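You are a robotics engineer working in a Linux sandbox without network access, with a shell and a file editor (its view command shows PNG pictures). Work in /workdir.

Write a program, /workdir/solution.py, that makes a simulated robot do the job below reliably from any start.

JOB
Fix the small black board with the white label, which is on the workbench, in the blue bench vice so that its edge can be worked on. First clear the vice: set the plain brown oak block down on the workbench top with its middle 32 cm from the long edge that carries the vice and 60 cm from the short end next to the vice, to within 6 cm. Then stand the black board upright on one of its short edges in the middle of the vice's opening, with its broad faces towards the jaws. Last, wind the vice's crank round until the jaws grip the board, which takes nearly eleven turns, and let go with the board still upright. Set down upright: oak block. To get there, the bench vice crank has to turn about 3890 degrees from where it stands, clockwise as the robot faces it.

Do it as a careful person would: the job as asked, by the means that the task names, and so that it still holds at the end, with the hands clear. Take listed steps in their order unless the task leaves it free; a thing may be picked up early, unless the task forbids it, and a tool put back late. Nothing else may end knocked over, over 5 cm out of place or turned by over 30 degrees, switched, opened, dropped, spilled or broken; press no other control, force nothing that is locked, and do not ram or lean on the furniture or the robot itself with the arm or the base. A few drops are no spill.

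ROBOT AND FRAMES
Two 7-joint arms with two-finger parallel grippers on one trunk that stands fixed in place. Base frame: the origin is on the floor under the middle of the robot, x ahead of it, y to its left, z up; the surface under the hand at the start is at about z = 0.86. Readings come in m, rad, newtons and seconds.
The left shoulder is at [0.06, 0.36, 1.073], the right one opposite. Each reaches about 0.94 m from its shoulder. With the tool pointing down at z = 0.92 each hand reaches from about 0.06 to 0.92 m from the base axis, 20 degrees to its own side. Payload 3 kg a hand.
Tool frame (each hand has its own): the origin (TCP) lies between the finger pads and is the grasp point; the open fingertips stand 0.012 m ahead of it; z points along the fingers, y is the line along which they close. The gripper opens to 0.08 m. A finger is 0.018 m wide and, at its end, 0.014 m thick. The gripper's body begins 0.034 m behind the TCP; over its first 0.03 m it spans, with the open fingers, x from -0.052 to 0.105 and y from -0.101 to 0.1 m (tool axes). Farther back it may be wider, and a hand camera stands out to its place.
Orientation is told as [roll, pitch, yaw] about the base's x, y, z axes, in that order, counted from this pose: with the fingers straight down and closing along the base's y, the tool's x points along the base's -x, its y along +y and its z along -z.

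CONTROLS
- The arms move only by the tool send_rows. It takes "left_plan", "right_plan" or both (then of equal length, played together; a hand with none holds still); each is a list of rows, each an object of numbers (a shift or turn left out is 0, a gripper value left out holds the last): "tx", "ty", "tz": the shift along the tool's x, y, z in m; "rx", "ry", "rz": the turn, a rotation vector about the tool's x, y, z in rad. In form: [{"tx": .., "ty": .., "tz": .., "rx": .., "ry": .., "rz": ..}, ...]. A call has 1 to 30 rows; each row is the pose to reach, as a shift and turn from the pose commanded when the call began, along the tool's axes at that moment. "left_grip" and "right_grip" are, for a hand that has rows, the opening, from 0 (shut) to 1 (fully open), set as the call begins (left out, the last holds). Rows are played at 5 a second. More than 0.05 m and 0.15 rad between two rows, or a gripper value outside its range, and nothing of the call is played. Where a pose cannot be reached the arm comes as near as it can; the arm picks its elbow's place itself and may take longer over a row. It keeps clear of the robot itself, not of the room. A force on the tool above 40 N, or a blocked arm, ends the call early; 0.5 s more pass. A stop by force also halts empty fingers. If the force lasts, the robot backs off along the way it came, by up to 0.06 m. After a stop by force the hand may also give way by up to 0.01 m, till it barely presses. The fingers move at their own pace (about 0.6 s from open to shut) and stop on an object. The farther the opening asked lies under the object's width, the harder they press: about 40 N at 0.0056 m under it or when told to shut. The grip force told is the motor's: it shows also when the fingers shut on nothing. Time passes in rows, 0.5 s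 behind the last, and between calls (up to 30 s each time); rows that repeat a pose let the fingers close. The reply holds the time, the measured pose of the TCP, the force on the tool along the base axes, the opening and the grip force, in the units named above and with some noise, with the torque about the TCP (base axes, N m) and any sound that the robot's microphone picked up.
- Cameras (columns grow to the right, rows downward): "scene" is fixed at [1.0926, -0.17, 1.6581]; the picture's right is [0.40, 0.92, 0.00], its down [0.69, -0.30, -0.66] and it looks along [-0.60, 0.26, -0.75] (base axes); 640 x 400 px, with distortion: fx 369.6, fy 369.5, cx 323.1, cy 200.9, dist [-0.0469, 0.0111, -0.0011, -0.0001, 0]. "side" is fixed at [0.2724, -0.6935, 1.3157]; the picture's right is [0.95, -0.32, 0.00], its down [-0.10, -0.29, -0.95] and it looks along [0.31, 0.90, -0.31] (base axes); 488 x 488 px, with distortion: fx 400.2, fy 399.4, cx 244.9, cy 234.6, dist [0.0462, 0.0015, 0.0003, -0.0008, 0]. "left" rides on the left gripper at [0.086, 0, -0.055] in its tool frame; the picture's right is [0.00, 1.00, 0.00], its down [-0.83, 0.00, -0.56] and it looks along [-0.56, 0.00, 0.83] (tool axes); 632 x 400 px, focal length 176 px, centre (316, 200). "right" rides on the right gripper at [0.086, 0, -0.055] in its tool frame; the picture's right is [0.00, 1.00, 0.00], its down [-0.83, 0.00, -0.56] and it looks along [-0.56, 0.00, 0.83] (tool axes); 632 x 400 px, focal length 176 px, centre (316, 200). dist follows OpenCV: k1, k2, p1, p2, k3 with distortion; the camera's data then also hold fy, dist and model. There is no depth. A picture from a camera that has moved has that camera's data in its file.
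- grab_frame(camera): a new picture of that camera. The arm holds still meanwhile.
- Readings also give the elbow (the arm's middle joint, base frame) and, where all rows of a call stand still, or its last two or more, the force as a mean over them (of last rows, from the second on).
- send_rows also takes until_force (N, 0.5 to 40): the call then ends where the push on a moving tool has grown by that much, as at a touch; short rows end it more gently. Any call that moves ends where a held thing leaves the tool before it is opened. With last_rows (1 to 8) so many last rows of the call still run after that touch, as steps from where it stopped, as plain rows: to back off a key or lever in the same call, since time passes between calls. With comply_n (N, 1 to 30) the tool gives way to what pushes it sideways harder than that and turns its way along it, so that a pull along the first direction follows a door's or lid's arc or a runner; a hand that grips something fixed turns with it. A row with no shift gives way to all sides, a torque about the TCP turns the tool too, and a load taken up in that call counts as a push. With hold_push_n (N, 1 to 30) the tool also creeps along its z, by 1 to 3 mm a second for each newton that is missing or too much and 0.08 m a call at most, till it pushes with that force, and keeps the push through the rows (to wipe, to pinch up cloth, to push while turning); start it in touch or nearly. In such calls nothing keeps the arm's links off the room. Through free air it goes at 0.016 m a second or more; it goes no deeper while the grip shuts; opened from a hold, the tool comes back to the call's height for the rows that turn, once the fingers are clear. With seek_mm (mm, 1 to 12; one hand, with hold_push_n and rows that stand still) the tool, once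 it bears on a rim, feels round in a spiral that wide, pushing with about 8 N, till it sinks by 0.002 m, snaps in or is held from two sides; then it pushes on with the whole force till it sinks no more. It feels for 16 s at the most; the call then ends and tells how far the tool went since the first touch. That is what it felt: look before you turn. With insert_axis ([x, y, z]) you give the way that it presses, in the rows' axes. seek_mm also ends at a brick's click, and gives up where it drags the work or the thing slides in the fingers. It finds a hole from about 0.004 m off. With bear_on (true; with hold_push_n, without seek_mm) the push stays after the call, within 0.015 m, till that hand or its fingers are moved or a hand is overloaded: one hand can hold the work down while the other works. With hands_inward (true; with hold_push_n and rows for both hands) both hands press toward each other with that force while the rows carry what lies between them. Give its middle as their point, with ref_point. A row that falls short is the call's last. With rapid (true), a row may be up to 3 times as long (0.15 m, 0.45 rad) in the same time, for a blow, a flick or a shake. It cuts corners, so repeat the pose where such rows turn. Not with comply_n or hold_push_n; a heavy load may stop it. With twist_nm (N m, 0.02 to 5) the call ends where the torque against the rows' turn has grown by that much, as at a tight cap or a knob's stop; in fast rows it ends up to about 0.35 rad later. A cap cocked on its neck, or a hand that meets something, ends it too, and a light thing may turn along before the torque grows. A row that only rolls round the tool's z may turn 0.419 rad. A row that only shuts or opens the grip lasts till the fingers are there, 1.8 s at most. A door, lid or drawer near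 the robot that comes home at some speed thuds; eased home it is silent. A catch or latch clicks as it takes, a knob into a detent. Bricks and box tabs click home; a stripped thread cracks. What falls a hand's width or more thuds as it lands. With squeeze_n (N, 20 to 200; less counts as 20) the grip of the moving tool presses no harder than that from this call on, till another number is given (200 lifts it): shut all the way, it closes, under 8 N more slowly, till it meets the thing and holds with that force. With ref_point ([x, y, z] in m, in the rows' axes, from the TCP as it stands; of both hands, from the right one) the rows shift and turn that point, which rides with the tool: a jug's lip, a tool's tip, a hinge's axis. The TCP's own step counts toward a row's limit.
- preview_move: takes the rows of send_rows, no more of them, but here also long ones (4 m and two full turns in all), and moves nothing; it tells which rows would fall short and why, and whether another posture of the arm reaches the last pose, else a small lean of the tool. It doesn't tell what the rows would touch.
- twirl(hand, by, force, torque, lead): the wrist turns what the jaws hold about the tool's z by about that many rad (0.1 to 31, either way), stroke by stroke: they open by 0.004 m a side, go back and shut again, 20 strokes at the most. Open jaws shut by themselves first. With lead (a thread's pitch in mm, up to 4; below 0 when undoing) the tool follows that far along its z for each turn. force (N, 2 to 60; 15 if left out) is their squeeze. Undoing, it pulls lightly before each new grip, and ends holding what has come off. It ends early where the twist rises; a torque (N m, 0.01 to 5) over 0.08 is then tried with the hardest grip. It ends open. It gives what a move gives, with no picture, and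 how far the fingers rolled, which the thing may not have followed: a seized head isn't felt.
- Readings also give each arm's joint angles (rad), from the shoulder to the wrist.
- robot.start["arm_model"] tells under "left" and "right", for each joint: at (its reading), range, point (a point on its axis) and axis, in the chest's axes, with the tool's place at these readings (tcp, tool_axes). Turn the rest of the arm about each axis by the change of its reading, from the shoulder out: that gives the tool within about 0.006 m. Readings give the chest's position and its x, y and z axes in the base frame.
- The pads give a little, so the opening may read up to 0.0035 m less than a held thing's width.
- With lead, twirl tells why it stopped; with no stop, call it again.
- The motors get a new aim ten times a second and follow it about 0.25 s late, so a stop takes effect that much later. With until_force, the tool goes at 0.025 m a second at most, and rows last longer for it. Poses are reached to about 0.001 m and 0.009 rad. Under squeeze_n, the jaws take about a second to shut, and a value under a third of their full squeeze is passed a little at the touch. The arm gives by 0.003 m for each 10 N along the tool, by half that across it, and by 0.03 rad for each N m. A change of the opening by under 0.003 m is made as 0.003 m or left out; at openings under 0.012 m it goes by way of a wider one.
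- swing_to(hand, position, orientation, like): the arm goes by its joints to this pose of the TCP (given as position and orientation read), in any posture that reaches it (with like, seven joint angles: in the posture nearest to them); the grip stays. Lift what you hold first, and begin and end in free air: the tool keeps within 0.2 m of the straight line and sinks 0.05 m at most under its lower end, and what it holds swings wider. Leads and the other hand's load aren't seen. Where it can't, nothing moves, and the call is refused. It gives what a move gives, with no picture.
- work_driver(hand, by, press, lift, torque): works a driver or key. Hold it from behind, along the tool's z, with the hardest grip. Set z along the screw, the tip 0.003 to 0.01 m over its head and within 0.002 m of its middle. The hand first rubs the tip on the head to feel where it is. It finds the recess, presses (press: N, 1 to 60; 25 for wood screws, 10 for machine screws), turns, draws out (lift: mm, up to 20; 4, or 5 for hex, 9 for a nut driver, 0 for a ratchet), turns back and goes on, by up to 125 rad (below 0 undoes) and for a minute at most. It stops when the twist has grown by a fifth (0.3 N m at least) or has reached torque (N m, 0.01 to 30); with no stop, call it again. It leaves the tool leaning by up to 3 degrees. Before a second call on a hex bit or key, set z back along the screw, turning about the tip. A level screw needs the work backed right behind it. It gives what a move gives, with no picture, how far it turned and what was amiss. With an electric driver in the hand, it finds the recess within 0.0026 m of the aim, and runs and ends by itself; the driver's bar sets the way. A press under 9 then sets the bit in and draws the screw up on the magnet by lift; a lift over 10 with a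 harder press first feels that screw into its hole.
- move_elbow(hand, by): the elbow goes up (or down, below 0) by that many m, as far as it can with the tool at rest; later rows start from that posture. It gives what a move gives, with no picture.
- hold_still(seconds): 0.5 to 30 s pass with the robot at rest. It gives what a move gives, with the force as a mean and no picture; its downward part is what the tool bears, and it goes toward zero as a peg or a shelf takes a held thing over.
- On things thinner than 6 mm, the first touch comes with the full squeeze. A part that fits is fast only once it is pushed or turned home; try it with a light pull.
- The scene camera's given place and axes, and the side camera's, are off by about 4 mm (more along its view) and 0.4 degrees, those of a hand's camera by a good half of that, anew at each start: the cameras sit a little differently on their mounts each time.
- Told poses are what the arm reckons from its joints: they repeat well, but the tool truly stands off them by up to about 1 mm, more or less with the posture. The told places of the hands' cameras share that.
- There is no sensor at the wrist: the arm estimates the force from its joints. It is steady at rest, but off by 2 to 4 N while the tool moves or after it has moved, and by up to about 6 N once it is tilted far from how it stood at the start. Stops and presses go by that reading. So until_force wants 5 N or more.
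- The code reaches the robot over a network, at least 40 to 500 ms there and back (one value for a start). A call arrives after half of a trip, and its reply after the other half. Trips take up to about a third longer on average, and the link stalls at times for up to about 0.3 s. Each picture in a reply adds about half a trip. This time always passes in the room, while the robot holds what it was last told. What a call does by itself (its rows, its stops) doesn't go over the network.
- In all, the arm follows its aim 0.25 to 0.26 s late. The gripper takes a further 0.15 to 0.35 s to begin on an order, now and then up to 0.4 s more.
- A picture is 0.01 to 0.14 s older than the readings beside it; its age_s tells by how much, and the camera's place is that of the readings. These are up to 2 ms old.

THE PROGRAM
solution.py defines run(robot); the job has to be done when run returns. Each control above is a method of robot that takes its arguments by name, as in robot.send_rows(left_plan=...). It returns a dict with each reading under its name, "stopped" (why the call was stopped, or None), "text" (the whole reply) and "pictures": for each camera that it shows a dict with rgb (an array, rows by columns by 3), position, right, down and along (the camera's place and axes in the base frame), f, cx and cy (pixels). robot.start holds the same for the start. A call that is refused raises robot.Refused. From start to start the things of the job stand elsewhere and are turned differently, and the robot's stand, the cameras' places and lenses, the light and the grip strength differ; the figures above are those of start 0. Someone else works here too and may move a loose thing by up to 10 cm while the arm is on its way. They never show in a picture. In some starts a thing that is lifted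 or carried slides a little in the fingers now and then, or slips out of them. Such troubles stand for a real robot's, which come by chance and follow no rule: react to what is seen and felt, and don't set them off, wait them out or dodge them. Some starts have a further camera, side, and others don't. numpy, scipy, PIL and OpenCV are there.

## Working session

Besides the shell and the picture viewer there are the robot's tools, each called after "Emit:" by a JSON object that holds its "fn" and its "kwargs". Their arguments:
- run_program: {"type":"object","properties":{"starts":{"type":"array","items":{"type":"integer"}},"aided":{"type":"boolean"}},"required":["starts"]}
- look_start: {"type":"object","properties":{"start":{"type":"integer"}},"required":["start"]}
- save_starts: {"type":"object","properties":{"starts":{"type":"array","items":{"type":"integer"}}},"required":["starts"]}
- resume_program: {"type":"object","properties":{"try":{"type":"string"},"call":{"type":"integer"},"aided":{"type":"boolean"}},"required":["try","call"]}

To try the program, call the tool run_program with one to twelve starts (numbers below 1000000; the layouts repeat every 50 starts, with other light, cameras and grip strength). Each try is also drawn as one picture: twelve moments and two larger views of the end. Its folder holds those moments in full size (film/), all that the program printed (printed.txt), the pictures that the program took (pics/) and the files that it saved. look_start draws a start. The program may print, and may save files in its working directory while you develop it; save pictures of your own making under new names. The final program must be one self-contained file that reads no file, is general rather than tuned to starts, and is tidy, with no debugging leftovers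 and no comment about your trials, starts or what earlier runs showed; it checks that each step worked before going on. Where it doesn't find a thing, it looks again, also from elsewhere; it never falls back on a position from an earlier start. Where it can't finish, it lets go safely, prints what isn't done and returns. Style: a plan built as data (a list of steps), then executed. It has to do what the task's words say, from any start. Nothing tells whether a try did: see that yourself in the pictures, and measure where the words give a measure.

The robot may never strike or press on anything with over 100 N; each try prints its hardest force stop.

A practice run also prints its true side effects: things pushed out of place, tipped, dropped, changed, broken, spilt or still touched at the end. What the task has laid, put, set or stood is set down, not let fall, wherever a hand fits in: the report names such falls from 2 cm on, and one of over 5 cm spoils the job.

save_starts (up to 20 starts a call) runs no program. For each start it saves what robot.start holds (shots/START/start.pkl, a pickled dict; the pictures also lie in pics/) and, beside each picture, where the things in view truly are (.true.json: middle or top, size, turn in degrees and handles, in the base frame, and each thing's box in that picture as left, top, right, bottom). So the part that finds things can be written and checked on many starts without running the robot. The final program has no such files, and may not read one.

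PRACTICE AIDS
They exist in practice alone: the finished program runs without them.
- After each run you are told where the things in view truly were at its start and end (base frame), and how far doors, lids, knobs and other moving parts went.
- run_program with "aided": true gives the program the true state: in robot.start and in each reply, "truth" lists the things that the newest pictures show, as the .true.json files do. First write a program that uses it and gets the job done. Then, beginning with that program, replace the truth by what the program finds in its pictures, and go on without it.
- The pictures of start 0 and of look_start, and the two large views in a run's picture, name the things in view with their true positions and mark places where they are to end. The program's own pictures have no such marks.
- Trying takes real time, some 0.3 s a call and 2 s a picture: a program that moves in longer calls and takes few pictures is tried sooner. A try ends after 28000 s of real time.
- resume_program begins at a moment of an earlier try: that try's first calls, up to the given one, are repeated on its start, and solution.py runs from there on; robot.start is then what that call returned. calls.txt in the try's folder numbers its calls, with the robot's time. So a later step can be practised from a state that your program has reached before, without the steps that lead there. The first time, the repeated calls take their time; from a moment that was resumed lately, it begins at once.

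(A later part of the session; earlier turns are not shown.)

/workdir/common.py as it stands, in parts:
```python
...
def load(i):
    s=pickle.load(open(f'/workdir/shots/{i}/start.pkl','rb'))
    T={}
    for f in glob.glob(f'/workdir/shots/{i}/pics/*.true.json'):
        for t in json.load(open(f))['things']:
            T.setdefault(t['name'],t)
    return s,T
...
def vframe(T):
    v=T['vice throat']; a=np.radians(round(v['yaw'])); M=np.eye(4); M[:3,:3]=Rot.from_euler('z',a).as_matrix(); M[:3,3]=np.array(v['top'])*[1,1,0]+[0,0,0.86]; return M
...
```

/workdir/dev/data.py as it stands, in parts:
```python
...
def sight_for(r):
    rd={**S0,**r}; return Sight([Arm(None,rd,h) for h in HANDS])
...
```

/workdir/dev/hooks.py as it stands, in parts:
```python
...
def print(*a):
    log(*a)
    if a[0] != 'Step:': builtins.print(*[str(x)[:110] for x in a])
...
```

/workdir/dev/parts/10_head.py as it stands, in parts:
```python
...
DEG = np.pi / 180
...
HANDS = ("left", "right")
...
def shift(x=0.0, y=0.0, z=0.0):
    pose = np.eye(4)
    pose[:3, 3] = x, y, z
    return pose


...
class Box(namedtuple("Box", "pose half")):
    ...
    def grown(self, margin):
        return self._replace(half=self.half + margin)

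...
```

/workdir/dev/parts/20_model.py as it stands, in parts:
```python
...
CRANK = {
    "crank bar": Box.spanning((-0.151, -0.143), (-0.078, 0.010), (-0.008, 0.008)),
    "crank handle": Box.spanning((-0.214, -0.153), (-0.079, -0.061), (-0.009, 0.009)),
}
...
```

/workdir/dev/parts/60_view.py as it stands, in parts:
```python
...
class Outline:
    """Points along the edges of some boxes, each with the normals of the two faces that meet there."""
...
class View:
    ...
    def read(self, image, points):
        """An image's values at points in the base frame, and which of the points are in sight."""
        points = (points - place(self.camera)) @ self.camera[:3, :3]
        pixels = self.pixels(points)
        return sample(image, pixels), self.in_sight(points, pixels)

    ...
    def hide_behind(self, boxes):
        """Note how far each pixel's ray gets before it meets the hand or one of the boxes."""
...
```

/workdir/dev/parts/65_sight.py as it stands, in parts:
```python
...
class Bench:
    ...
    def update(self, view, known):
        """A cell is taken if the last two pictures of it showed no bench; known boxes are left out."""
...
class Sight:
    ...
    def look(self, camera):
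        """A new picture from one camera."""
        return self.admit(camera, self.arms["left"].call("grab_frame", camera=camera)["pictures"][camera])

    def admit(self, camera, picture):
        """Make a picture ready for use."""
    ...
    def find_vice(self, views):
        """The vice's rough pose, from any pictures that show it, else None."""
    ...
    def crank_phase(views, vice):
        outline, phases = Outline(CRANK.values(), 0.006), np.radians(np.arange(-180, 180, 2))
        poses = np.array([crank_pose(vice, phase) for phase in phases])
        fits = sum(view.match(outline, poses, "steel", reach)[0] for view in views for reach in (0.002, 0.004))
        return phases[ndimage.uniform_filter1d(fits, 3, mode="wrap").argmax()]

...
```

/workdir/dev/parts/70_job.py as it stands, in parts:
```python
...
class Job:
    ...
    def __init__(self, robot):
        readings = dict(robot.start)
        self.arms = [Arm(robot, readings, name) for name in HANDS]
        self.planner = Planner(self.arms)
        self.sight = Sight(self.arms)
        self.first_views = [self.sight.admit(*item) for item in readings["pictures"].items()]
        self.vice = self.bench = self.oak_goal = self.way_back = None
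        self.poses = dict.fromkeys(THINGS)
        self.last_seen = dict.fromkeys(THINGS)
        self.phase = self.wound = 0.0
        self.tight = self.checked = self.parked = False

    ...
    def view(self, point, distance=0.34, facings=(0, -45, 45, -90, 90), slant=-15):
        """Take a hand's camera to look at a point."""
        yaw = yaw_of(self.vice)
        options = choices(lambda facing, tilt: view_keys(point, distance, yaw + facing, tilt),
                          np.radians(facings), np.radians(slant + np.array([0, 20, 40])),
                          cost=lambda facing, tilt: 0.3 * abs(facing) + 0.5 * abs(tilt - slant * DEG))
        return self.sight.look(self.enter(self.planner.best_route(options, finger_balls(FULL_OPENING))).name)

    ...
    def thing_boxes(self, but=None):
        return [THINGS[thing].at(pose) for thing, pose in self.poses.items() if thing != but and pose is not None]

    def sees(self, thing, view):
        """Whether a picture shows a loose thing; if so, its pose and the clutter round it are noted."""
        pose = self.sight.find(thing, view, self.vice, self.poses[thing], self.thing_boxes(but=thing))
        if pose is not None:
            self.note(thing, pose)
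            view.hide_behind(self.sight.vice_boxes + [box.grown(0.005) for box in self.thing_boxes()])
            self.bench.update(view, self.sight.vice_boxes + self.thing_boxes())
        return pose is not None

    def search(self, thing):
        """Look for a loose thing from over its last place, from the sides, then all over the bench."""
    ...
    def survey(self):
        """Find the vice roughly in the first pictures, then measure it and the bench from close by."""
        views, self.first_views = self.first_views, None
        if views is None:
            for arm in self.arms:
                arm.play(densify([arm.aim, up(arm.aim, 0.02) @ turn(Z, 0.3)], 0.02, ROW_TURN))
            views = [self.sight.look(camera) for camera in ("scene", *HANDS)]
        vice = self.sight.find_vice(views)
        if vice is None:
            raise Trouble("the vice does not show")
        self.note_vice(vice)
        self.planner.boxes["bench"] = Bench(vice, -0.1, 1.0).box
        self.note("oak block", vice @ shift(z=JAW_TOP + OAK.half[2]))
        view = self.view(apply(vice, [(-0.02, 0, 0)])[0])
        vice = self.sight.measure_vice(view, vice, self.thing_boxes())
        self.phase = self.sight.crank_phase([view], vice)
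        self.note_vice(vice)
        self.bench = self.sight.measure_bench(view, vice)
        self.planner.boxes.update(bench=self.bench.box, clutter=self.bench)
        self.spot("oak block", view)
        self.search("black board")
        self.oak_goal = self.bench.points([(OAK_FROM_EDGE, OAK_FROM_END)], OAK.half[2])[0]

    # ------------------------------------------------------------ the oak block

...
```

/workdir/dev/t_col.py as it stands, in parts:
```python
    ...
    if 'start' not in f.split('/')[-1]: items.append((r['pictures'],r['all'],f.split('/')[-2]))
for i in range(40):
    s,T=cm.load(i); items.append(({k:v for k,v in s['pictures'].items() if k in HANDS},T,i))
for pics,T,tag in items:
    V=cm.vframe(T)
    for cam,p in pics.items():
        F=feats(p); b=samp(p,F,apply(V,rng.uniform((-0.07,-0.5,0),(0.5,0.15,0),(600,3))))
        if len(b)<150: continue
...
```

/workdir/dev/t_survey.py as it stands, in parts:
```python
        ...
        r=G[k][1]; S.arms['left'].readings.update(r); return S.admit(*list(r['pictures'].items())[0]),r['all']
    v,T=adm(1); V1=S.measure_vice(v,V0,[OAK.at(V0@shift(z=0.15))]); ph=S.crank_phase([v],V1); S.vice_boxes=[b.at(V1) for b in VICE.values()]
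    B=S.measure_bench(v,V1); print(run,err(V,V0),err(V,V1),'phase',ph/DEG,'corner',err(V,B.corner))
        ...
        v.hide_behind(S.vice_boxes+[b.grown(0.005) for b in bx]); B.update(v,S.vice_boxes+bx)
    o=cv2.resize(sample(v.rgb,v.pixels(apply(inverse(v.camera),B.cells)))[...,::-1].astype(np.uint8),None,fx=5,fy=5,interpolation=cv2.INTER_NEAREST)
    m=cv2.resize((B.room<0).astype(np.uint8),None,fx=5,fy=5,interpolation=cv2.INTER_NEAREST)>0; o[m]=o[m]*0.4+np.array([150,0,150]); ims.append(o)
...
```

View /workdir/v/a.png

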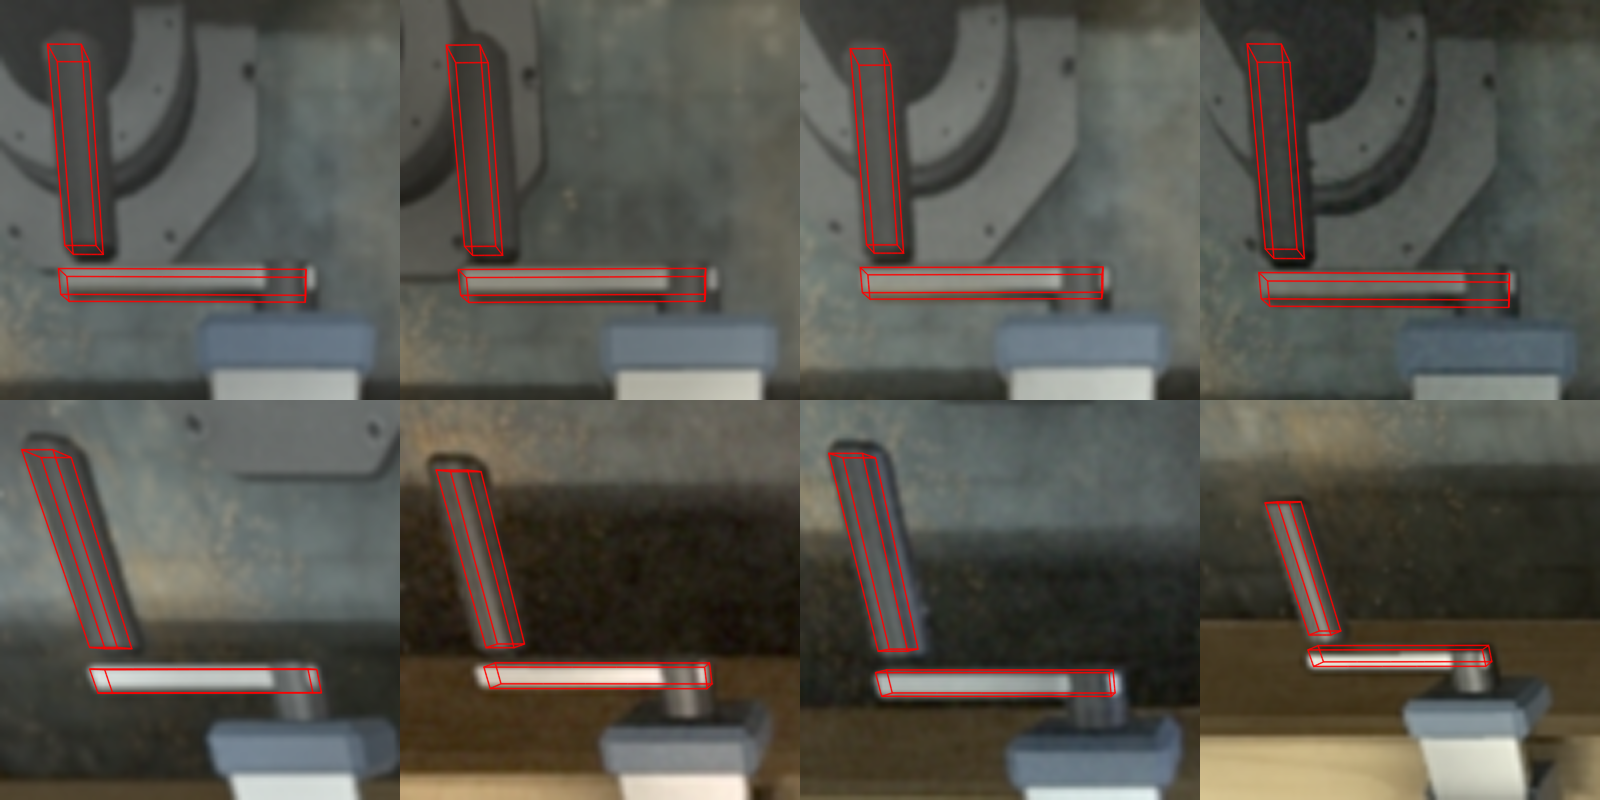

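```bash
cd /workdir && python - <<'E'
p='/workdir/dev/parts/20_model.py'; s=open(p).read()
s=s.replace("(-0.151, -0.143), (-0.078, 0.010), (-0.008, 0.008)","(-0.148, -0.141), (-0.080, 0.009), (-0.006, 0.006)").replace("(-0.214, -0.153), (-0.079, -0.061), (-0.009, 0.009)","(-0.214, -0.150), (-0.080, -0.060), (-0.010, 0.010)")
open(p,'w').write(s)
p='/workdir/dev/parts/65_sight.py'; s=open(p).read()
s=s.replace("Outline(CRANK.values(), 0.006)",'Outline([CRANK["crank bar"]], 0.004)')
open(p,'w').write(s)
p='/workdir/dev/parts/70_job.py'; s=open(p).read()
s=s.replace('''        self.first_views = [self.sight.admit(*item) for item in readings["pictures"].items()]
''','''        self.first_views = {camera: self.sight.admit(camera, picture) for camera, picture in readings["pictures"].items()}
''')
s=s.replace('''            views = [self.sight.look(camera) for camera in ("scene", *HANDS)]
        vice = self.sight.find_vice(views)''','''            views = {camera: self.sight.look(camera) for camera in ("scene", *HANDS)}
        vice = self.sight.find_vice(list(views.values()))''')
s=s.replace("self.sight.crank_phase([view], vice)","self.sight.crank_phase([view, *map(views.get, HANDS)], vice)")
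s=s.replace('''        self.search("black board")
        self.oak_goal''','''        self.search("black board")
        for hand in HANDS:
            self.map_clutter(views[hand])
        self.oak_goal''')
s=s.replace('''            view.hide_behind(self.sight.vice_boxes + [box.grown(0.005) for box in self.thing_boxes()])
            self.bench.update(view, self.sight.vice_boxes + self.thing_boxes())
        return pose is not None
''','''            self.map_clutter(view)
        return pose is not None

    def map_clutter(self, view):
        known = self.sight.vice_boxes + [box.grown(0.005) for box in self.thing_boxes()]
        view.hide_behind(known)
        self.bench.update(view, known)
''')
open(p,'w').write(s)
p='/workdir/dev/t_survey.py'; s=open(p).read()
s=s.replace("ph=S.crank_phase([v],V1)","ph=np.array([S.crank_phase([v],V1),S.crank_phase([v,*vs[1:3]],V1)])")
s=s.replace("    o=cv2.resize","    for w in vs[1:3]: w.hide_behind(S.vice_boxes+[b.grown(0.005) for b in bx]); B.update(w,S.vice_boxes+bx)\n    o=cv2.resize")
s+='''
R=[]
for i in range(40):
    s,T=cm.load(i); V=cm.vframe(T); S=sight_for(s); R.append(S.crank_phase([S.admit(h,s['pictures'][h]) for h in HANDS],V@shift(*np.random.normal(size=2)*0.0012))/DEG)
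print(np.round(R))
'''
open(p,'w').write(s)
E
python dev/t_survey.py
```

```text
runs/008_start0 [-2.   -0.74  0.    1.57] [-0.67  0.26  0.   -0.15] phase [-8. -6.] corner [-90.19 178.5    0.    -0.15]
   held 10_right_stand_board.pkl 0 [-0.35  0.   -1.19] -0.4 [0.43 0.88]
   held 11_right_stand_board.pkl 90 [-0.25 -0.   -2.08] -1.7 [0.64 0.9 ]
runs/008_start14 [0.28 0.28 0.   0.  ] [ 0.43  1.    0.   -0.41] phase [-6. -8.] corner [-88.29 179.65   0.    -0.41]
   held 08_right_stand_board.pkl 0 [-1.26 -0.   -2.11] -0.6 [0.43 0.86]
   held 14_right_stand_board.pkl 0 [-0.53 -0.   -1.52] -1.4 [0.44 0.92]
   held 15_right_stand_board.pkl 90 [-0.85  0.   -4.19] 0.0 [0.66 0.9 ]
runs/008_start30 [1.76 1.84 0.   0.99] [ 0.09 -0.21  0.    0.13] phase [ -6. -10.] corner [-90.32 177.58   0.     0.13]
   held 10_right_stand_board.pkl 0 [-1.48  0.   -0.65] -6.7 [0.38 0.94]
   held 14_right_stand_board.pkl 0 [-0.6  -0.   -1.27] -2.1 [0.49 0.9 ]
   held 15_right_stand_board.pkl 90 [-0.93  0.   -3.15] -2.5 [0.63 0.88]
runs/008_start7 [2.   0.   0.   0.38] [ 0.55 -0.76  0.   -0.44] phase [-10.  -6.] corner [-90.06 179.95   0.    -0.44]
   held 10_right_stand_board.pkl 0 [ 0.66  0.   -0.29] 0.5 [0.41 0.9 ]
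   held 11_right_stand_board.pkl 90 [-0.86  0.   -2.87] -1.9 [0.63 0.88]
runs/008_start8 [ 1.92 -3.92  0.   -1.57] [-2.34  1.06  0.   -0.3 ] phase [-4. -6.] corner [-91.41 179.52   0.    -0.3 ]
   held 12_right_stand_board.pkl 0 [-0.16  0.   -0.3 ] -2.1 [0.43 0.91]
   held 13_right_stand_board.pkl 91 [-1.7  -0.   -2.81] -2.5 [0.57 0.9 ]
runs/008_start9 [3.54 0.71 0.   0.  ] [-1.87  0.04  0.   -0.31] phase [ -6. -10.] corner [-92.89 180.54   0.    -0.31]
   held 10_right_stand_board.pkl 0 [1.36 0.   2.1 ] 0.1 [0.31 0.97]
   held 14_right_stand_board.pkl 0 [ 2.48 -0.    2.91] -0.0 [0.3  0.93]
   held 15_right_stand_board.pkl 90 [ 0.36 -0.   -2.57] -0.1 [0.61 0.91]
[ -6.  -4.  -8. -20.   6.  -4. -10.  -4.   2. -10.  -8.  -6.  -6.  -8.  -6. -10.  -4.  -8.  -8. -14.  -6.  -8.  -6.  -8. -10.  -4.  -2.  -8.  -6.  -6. -12. -44.  -6.  -6. -10.  -4. -12.
  -8. -62.  -4.]
```

View /workdir/v/a.png

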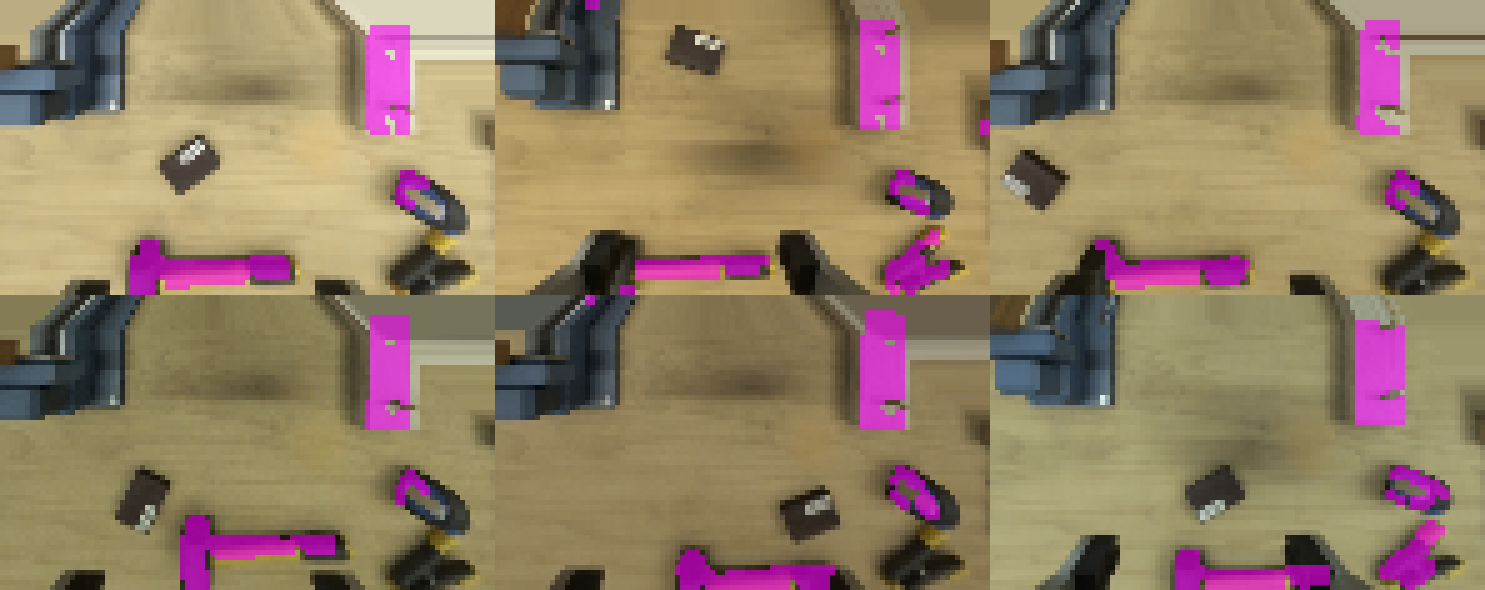

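```bash
cd /workdir && ls && cat build.sh && wc -l dev/parts/* dev/hooks.py && cat dev/parts/10_head.py dev/parts/20_model.py dev/parts/30_kin.py
```

```text
build.sh
common.py
dev
pics
runs
shots
solution.py
start0
v
#!/bin/bash
# build.sh final | dev | nocrank
cd /workdir
cat dev/parts/*.py > solution.py
[ "$1" = dev ] && { echo "SKIP_CRANK = False"; cat dev/hooks.py; } >> solution.py
[ "$1" = nocrank ] && { echo "SKIP_CRANK = True"; cat dev/hooks.py; } >> solution.py
python -c "import ast;ast.parse(open('solution.py').read())" && wc -l solution.py
  126 dev/parts/10_head.py
   71 dev/parts/20_model.py
   68 dev/parts/30_kin.py
   84 dev/parts/40_robot.py
  128 dev/parts/50_plan.py
   93 dev/parts/55_routes.py
  157 dev/parts/60_view.py
  186 dev/parts/65_sight.py
  417 dev/parts/70_job.py
   75 dev/hooks.py
 1405 total
"""Clear a bench vice, stand the black board in it and wind it shut.

Poses are 4 x 4 matrices in the robot's base frame, lengths are metres and angles radians.
The vice's frame lies on the bench top under the middle of the open jaws: x runs along the
screw away from the crank and z points up. The frame of a loose thing lies in its middle,
with x along its length.
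"""
import heapq
from collections import namedtuple
from contextlib import suppress
from itertools import count, product

import cv2
import numpy as np
from scipy import ndimage
from scipy.spatial.transform import Rotation

DEG = np.pi / 180
X, Y, Z = np.eye(3)
HANDS = ("left", "right")


class Trouble(Exception):
    """A step did not go as planned; the message says what was seen or felt."""


# ---------------------------------------------------------------- geometry

def shift(x=0.0, y=0.0, z=0.0):
    pose = np.eye(4)
    pose[:3, 3] = x, y, z
    return pose


def turn(axis, angle=1.0):
    pose = np.eye(4)
    pose[:3, :3] = Rotation.from_rotvec(np.multiply(axis, angle)).as_matrix()
    return pose


def lean(tilt):
    """The tool with its camera towards -x and its fingers down, leaning towards +x by tilt."""
    return turn(Y, np.pi - tilt)


def inverse(pose):
    return np.linalg.inv(pose)


def apply(pose, points):
    """Points (n, 3) carried by one pose, or by each of a stack of poses."""
    return np.asarray(points) @ np.swapaxes(pose[..., :3, :3], -1, -2) + pose[..., None, :3, 3]


def place(pose):
    return pose[..., :3, 3]


def heading(direction):
    return np.arctan2(direction[1], direction[0])


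def wrap(angle):
    return (angle + np.pi) % (2 * np.pi) - np.pi


def rotation_vector(pose):
    return Rotation.from_matrix(pose[..., :3, :3]).as_rotvec()


def apart(a, b):
    """Distance and angle between two poses, or between two stacks of poses."""
    return np.linalg.norm(place(a) - place(b), axis=-1), np.linalg.norm(rotation_vector(inverse(a) @ b), axis=-1)


def blend(a, b, number):
    """So many poses on the straight way from a (left out) to b."""
    twist = rotation_vector(inverse(a) @ b)
    poses = np.array([a] * number)
    for pose, part in zip(poses, np.arange(1, number + 1) / number):
        pose[..., :3, :3] = a[..., :3, :3] @ Rotation.from_rotvec(part * twist).as_matrix()
        pose[..., :3, 3] += part * (place(b) - place(a))
    return poses


def densify(keys, step, twist):
    """The way through the key poses, without the first, in steps no longer than given."""
    legs = []
    for a, b in zip(keys, keys[1:]):
        distance, angle = apart(a, b)
        legs.append(blend(a, b, int(max(1, np.ceil(distance / step), np.ceil(angle / twist)))))
    return np.concatenate(legs)


def grid(*axes):
    return np.array(list(product(*axes)), float)


def ball_gaps(centres, radii, other_centres, other_radii):
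    """The least gap between two sets of balls, for each of a stack of such sets."""
    distances = np.linalg.norm(centres[:, :, None] - other_centres[:, None], axis=-1)
    return (distances - radii[:, None] - other_radii).min((1, 2))


class Box(namedtuple("Box", "pose half")):
    """A box given by the pose of its middle and its half sizes."""

    @classmethod
    def spanning(cls, x, y, z):
        low, high = np.transpose([x, y, z])
        return cls(shift(*(low + high) / 2), (high - low) / 2)

    def at(self, pose):
        return self._replace(pose=pose @ self.pose)

    def grown(self, margin):
        return self._replace(half=self.half + margin)

    def corners(self):
        return apply(self.pose, grid(*[(-1, 1)] * 3) * self.half)

    def distance(self, points):
        beyond = np.abs((points - place(self.pose)) @ self.pose[:3, :3]) - self.half
        return np.linalg.norm(np.maximum(beyond, 0), axis=-1) + np.minimum(beyond.max(-1), 0)


# ---------------------------------------------------------------- the job's figures

OAK_FROM_EDGE, OAK_FROM_END, OAK_TOLERANCE = 0.32, 0.60, 0.045
WIND_ANGLE, TIGHTENING_FORCE = 3890 * DEG, 23.0
MOST_ATTEMPTS = 12

# ---------------------------------------------------------------- the things

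BENCH_HEIGHT, BENCH_DEPTH, CLUTTER_HEIGHT = 0.86, 0.62, 0.06
BOARD = Box(np.eye(4), np.array([0.050, 0.035, 0.008]))
OAK = Box(np.eye(4), np.array([0.050, 0.0225, 0.030]))
THINGS = {"oak block": OAK, "black board": BOARD}
OAK_BOXES = ("oak block", "oak's place")

VICE = {
    "foot": Box.spanning((-0.040, 0.135), (-0.079, 0.079), (0.0, 0.012)),
    "body": Box.spanning((-0.021, 0.129), (-0.034, 0.034), (0.012, 0.064)),
    "fixed jaw": Box.spanning((0.046, 0.072), (-0.058, 0.058), (0.069, 0.120)),
    "fixed liner": Box.spanning((0.0405, 0.046), (-0.058, 0.058), (0.080, 0.120)),
    "anvil": Box.spanning((0.074, 0.120), (-0.028, 0.028), (0.065, 0.105)),
    "moving jaw": Box.spanning((-0.073, -0.045), (-0.057, 0.057), (0.074, 0.120)),
    "moving liner": Box.spanning((-0.045, -0.0405), (-0.058, 0.058), (0.080, 0.120)),
    "nut": Box.spanning((-0.078, -0.045), (-0.031, 0.031), (0.020, 0.070)),
    "slide": Box.spanning((-0.112, 0.041), (-0.024, 0.024), (0.055, 0.070)),
    "end plate": Box.spanning((-0.128, -0.112), (-0.029, 0.029), (0.014, 0.072)),
}
BLUE_PARTS = ("foot", "fixed jaw", "anvil", "moving jaw", "end plate")
MOVING_PARTS = ("moving jaw", "moving liner", "nut")
SUPPORTS = ("bench", "slide", "body")
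SLIDE_TOP, JAW_TOP, SCREW_LEAD = 0.070, 0.120, 0.006

# The crank's frame lies on the screw's axis, under the middle of the open jaws, and turns with it.
CRANK_HEIGHT, CRANK_RADIUS, CRANK_GRIP_X, HANDLE_WIDTH = 0.040, 0.070, -0.191, 0.020
CRANK = {
    "crank bar": Box.spanning((-0.148, -0.141), (-0.080, 0.009), (-0.006, 0.006)),
    "crank handle": Box.spanning((-0.214, -0.150), (-0.080, -0.060), (-0.010, 0.010)),
}
CRANK_SWEEP = Box.spanning((-0.156, -0.131), (-0.082, 0.082), (-0.042, 0.122))

# Places on the bench, counted from its long edge and from its short end.
SEARCH_PLACES = [(0.29, 0.43), (0.32, 0.18), (0.29, 0.65), (0.10, 0.48), (0.07, 0.10)]
SLIDE_PLACES = grid(np.arange(0.11, 0.45, 0.045), np.arange(0.08, 0.64, 0.05))

# ---------------------------------------------------------------- the robot

FULL_OPENING, SLIDE_OPENING, CRANK_OPENING = 0.08, 0.032, 0.036
ROWS_PER_CALL, ROW_TURN, TOUCH_FORCE = 24, 0.13, 6.0
AMPLE_GAP, LEAST_GAP = 0.03, 0.006
HOME = np.array([0.0, -0.3, 0.0, 2.1, 0.0, 1.3, 0.0])
PARKED = np.array([-1.1, -0.3, 0.0, 2.1, 0.0, 1.3, -0.8])
PEDESTAL = Box.spanning((-0.20, 0.17), (-0.50, 0.50), (0.0, 0.745))
BASE_BALLS, INNER_BALLS = 5, 10

# In the tool's frame: the camera and a line of sight clear of the fingers, the hand's body, the
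# open pads, and balls (x, y, z, radius) that cover the hand, its camera and the last link.
HAND_CAMERA, CLEAR_SIGHT = np.array([0.086, 0, -0.055]), np.array([-0.407, 0, 0.914])
PALM = Box.spanning((-0.05, 0.03), (-0.11, 0.11), (-0.10, -0.034))
PADS = [Box.spanning(x, sorted(np.multiply(side, y)), z) for side in (-1, 1)
        for x, y, z in (((-0.009, 0.0075), (0.040, 0.0497), (-0.0046, 0.0109)),
                        ((-0.0025, 0.0035), (0.0377, 0.040), (0.001, 0.008)))]
HAND_BALLS = np.array(
    [(0, y, z, r) for y in (-0.08, -0.04, 0, 0.04, 0.08) for z, r in ((-0.056, 0.026), (-0.098, 0.032))]
    + [(-0.036, y, -0.064, 0.023) for y in (-0.012, 0.012)]
    + [(0.094, y, -0.068, 0.021) for y in (-0.010, 0.010)]
    + [(0.055, 0, -0.086, 0.014), (0, 0, -0.145, 0.05), (0, 0, -0.2, 0.052), (0, 0, -0.245, 0.05)]
    + [(0, y, -0.128, 0.034) for y in (-0.065, 0.065)])

# How well an outline has to fit a picture, and what its hidden part counts for.
SURE_FIT, FAIR_FIT, HIDDEN_FIT = 0.65, 0.5, 0.3


# ---------------------------------------------------------------- kinematics and clearance

class Chain:
    """One arm's kinematics, worked for many postures (n, 7) at once."""

    def __init__(self, model, chest, side):
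        self.side = side
        self.zero = np.array(model["at"])
        self.low, self.high = np.array(model["range"]).T
        self.low[[3, 5]] = 0.55, 0.0  # the elbow and the wrist never quite straighten
        self.points = apply(chest, model["point"])
        self.axes = np.array(model["axis"]) @ chest[:3, :3].T
        self.axes /= np.linalg.norm(self.axes, axis=1, keepdims=True)
        self.skews = np.cross(np.eye(3), self.axes[:, None])
        tool_axes = Rotation.from_matrix(np.transpose(model["tool_axes"]))
        self.tool = chest @ shift(*model["tcp"]) @ turn(tool_axes.as_rotvec())

    def forward(self, joints):
        """The tool's poses, and a point on each joint's axis with that axis."""
        link = np.tile(np.eye(4), (len(joints), 1, 1))
        points, axes = [], []
        for point, axis, skew, angle in zip(self.points, self.axes, self.skews, (joints - self.zero).T):
            points.append(link[:, :3, :3] @ point + place(link))
            axes.append(link[:, :3, :3] @ axis)
            sine, cosine = np.sin(angle)[:, None, None], np.cos(angle)[:, None, None]
            link[:, :3, :3] = link[:, :3, :3] @ (np.eye(3) + sine * skew + (1 - cosine) * (skew @ skew))
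            link[:, :3, 3] = points[-1] - link[:, :3, :3] @ point
        return link @ self.tool, np.stack(points, 1), np.stack(axes, 1)

    def solve(self, goals, joints, rounds, margin=0.0):
        """Least joint motion towards the goal poses; gives the postures and what they fall short by."""
        for left in range(rounds, -1, -1):
            tool, points, axes = self.forward(joints)
            twist = rotation_vector(goals[:, :3, :3] @ tool[:, :3, :3].transpose(0, 2, 1))
            error = np.hstack([place(goals) - place(tool), 0.3 * twist])
            if not left:
                return joints, np.linalg.norm(error, axis=1)
            effect = np.concatenate([np.cross(axes, place(tool)[:, None] - points), 0.3 * axes], 2)
            normal = effect.transpose(0, 2, 1) @ effect + 1e-4 * np.eye(6)
            change = (effect @ np.linalg.solve(normal, error[..., None]))[..., 0]
            change /= np.maximum(1, np.abs(change).max(1, keepdims=True) / 0.5)
            joints = np.clip(joints + change, self.low + margin, self.high - margin)

    def seeds(self, goals):
        """Elbow-up postures (n, k, 7) to solve from, with the elbow and the wrist turned variously."""
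        offset = place(goals) - self.points[0]
        bearing = np.arctan2(offset[:, 1], offset[:, 0]) * self.axes[0, 2]
        postures = np.array([(-swivel, 0.5, 1.2 * swivel, 1.7, 0, 1.2, roll)
                             for swivel in (-0.6, 0, 0.6) for roll in (-2.6, -0.8, 1.0)])
        return postures + bearing[:, None, None] * np.eye(7)[0]

    def balls(self, joints):
        """Centres (n, k, 3) and radii (k) of balls that cover the hand and forearm, then the upper arm."""
        tool, points, axes = self.forward(joints)
        shoulder, elbow, wrist = points[:, 0], points[:, 3], points[:, 5]
        back = axes[:, 4] * np.sign(((elbow - wrist) * axes[:, 4]).sum(1, keepdims=True))
        strut = -self.side * axes[:, 5]
        forearm = [(0, 0.082, 0.052), (0, 0.03, 0.055), (0, -0.015, 0.055), (0.07, 0.09, 0.035),
                   (0.14, 0.075, 0.04), (0.2, 0.02, 0.06), (0.28, 0, 0.062), (0.36, 0, 0.065)]
        parts = [(wrist + along * back + aside * strut, radius) for along, aside, radius in forearm]
        parts += [(elbow + aside * axes[:, 3], 0.068) for aside in (-0.05, 0.05)]
        parts += [((shoulder + points[:, 2]) / 2, 0.07)]
        parts += [(shoulder + aside * axes[:, 1], 0.07) for aside in (-0.06, 0.06)]
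        parts += [(shoulder - depth * Z, 0.075) for depth in (0.1, 0.2, 0.28)]
        centres = np.concatenate([apply(tool, HAND_BALLS[:, :3]), np.stack([c for c, _ in parts], 1)], 1)
        return centres, np.append(HAND_BALLS[:, 3], [radius for _, radius in parts])
```

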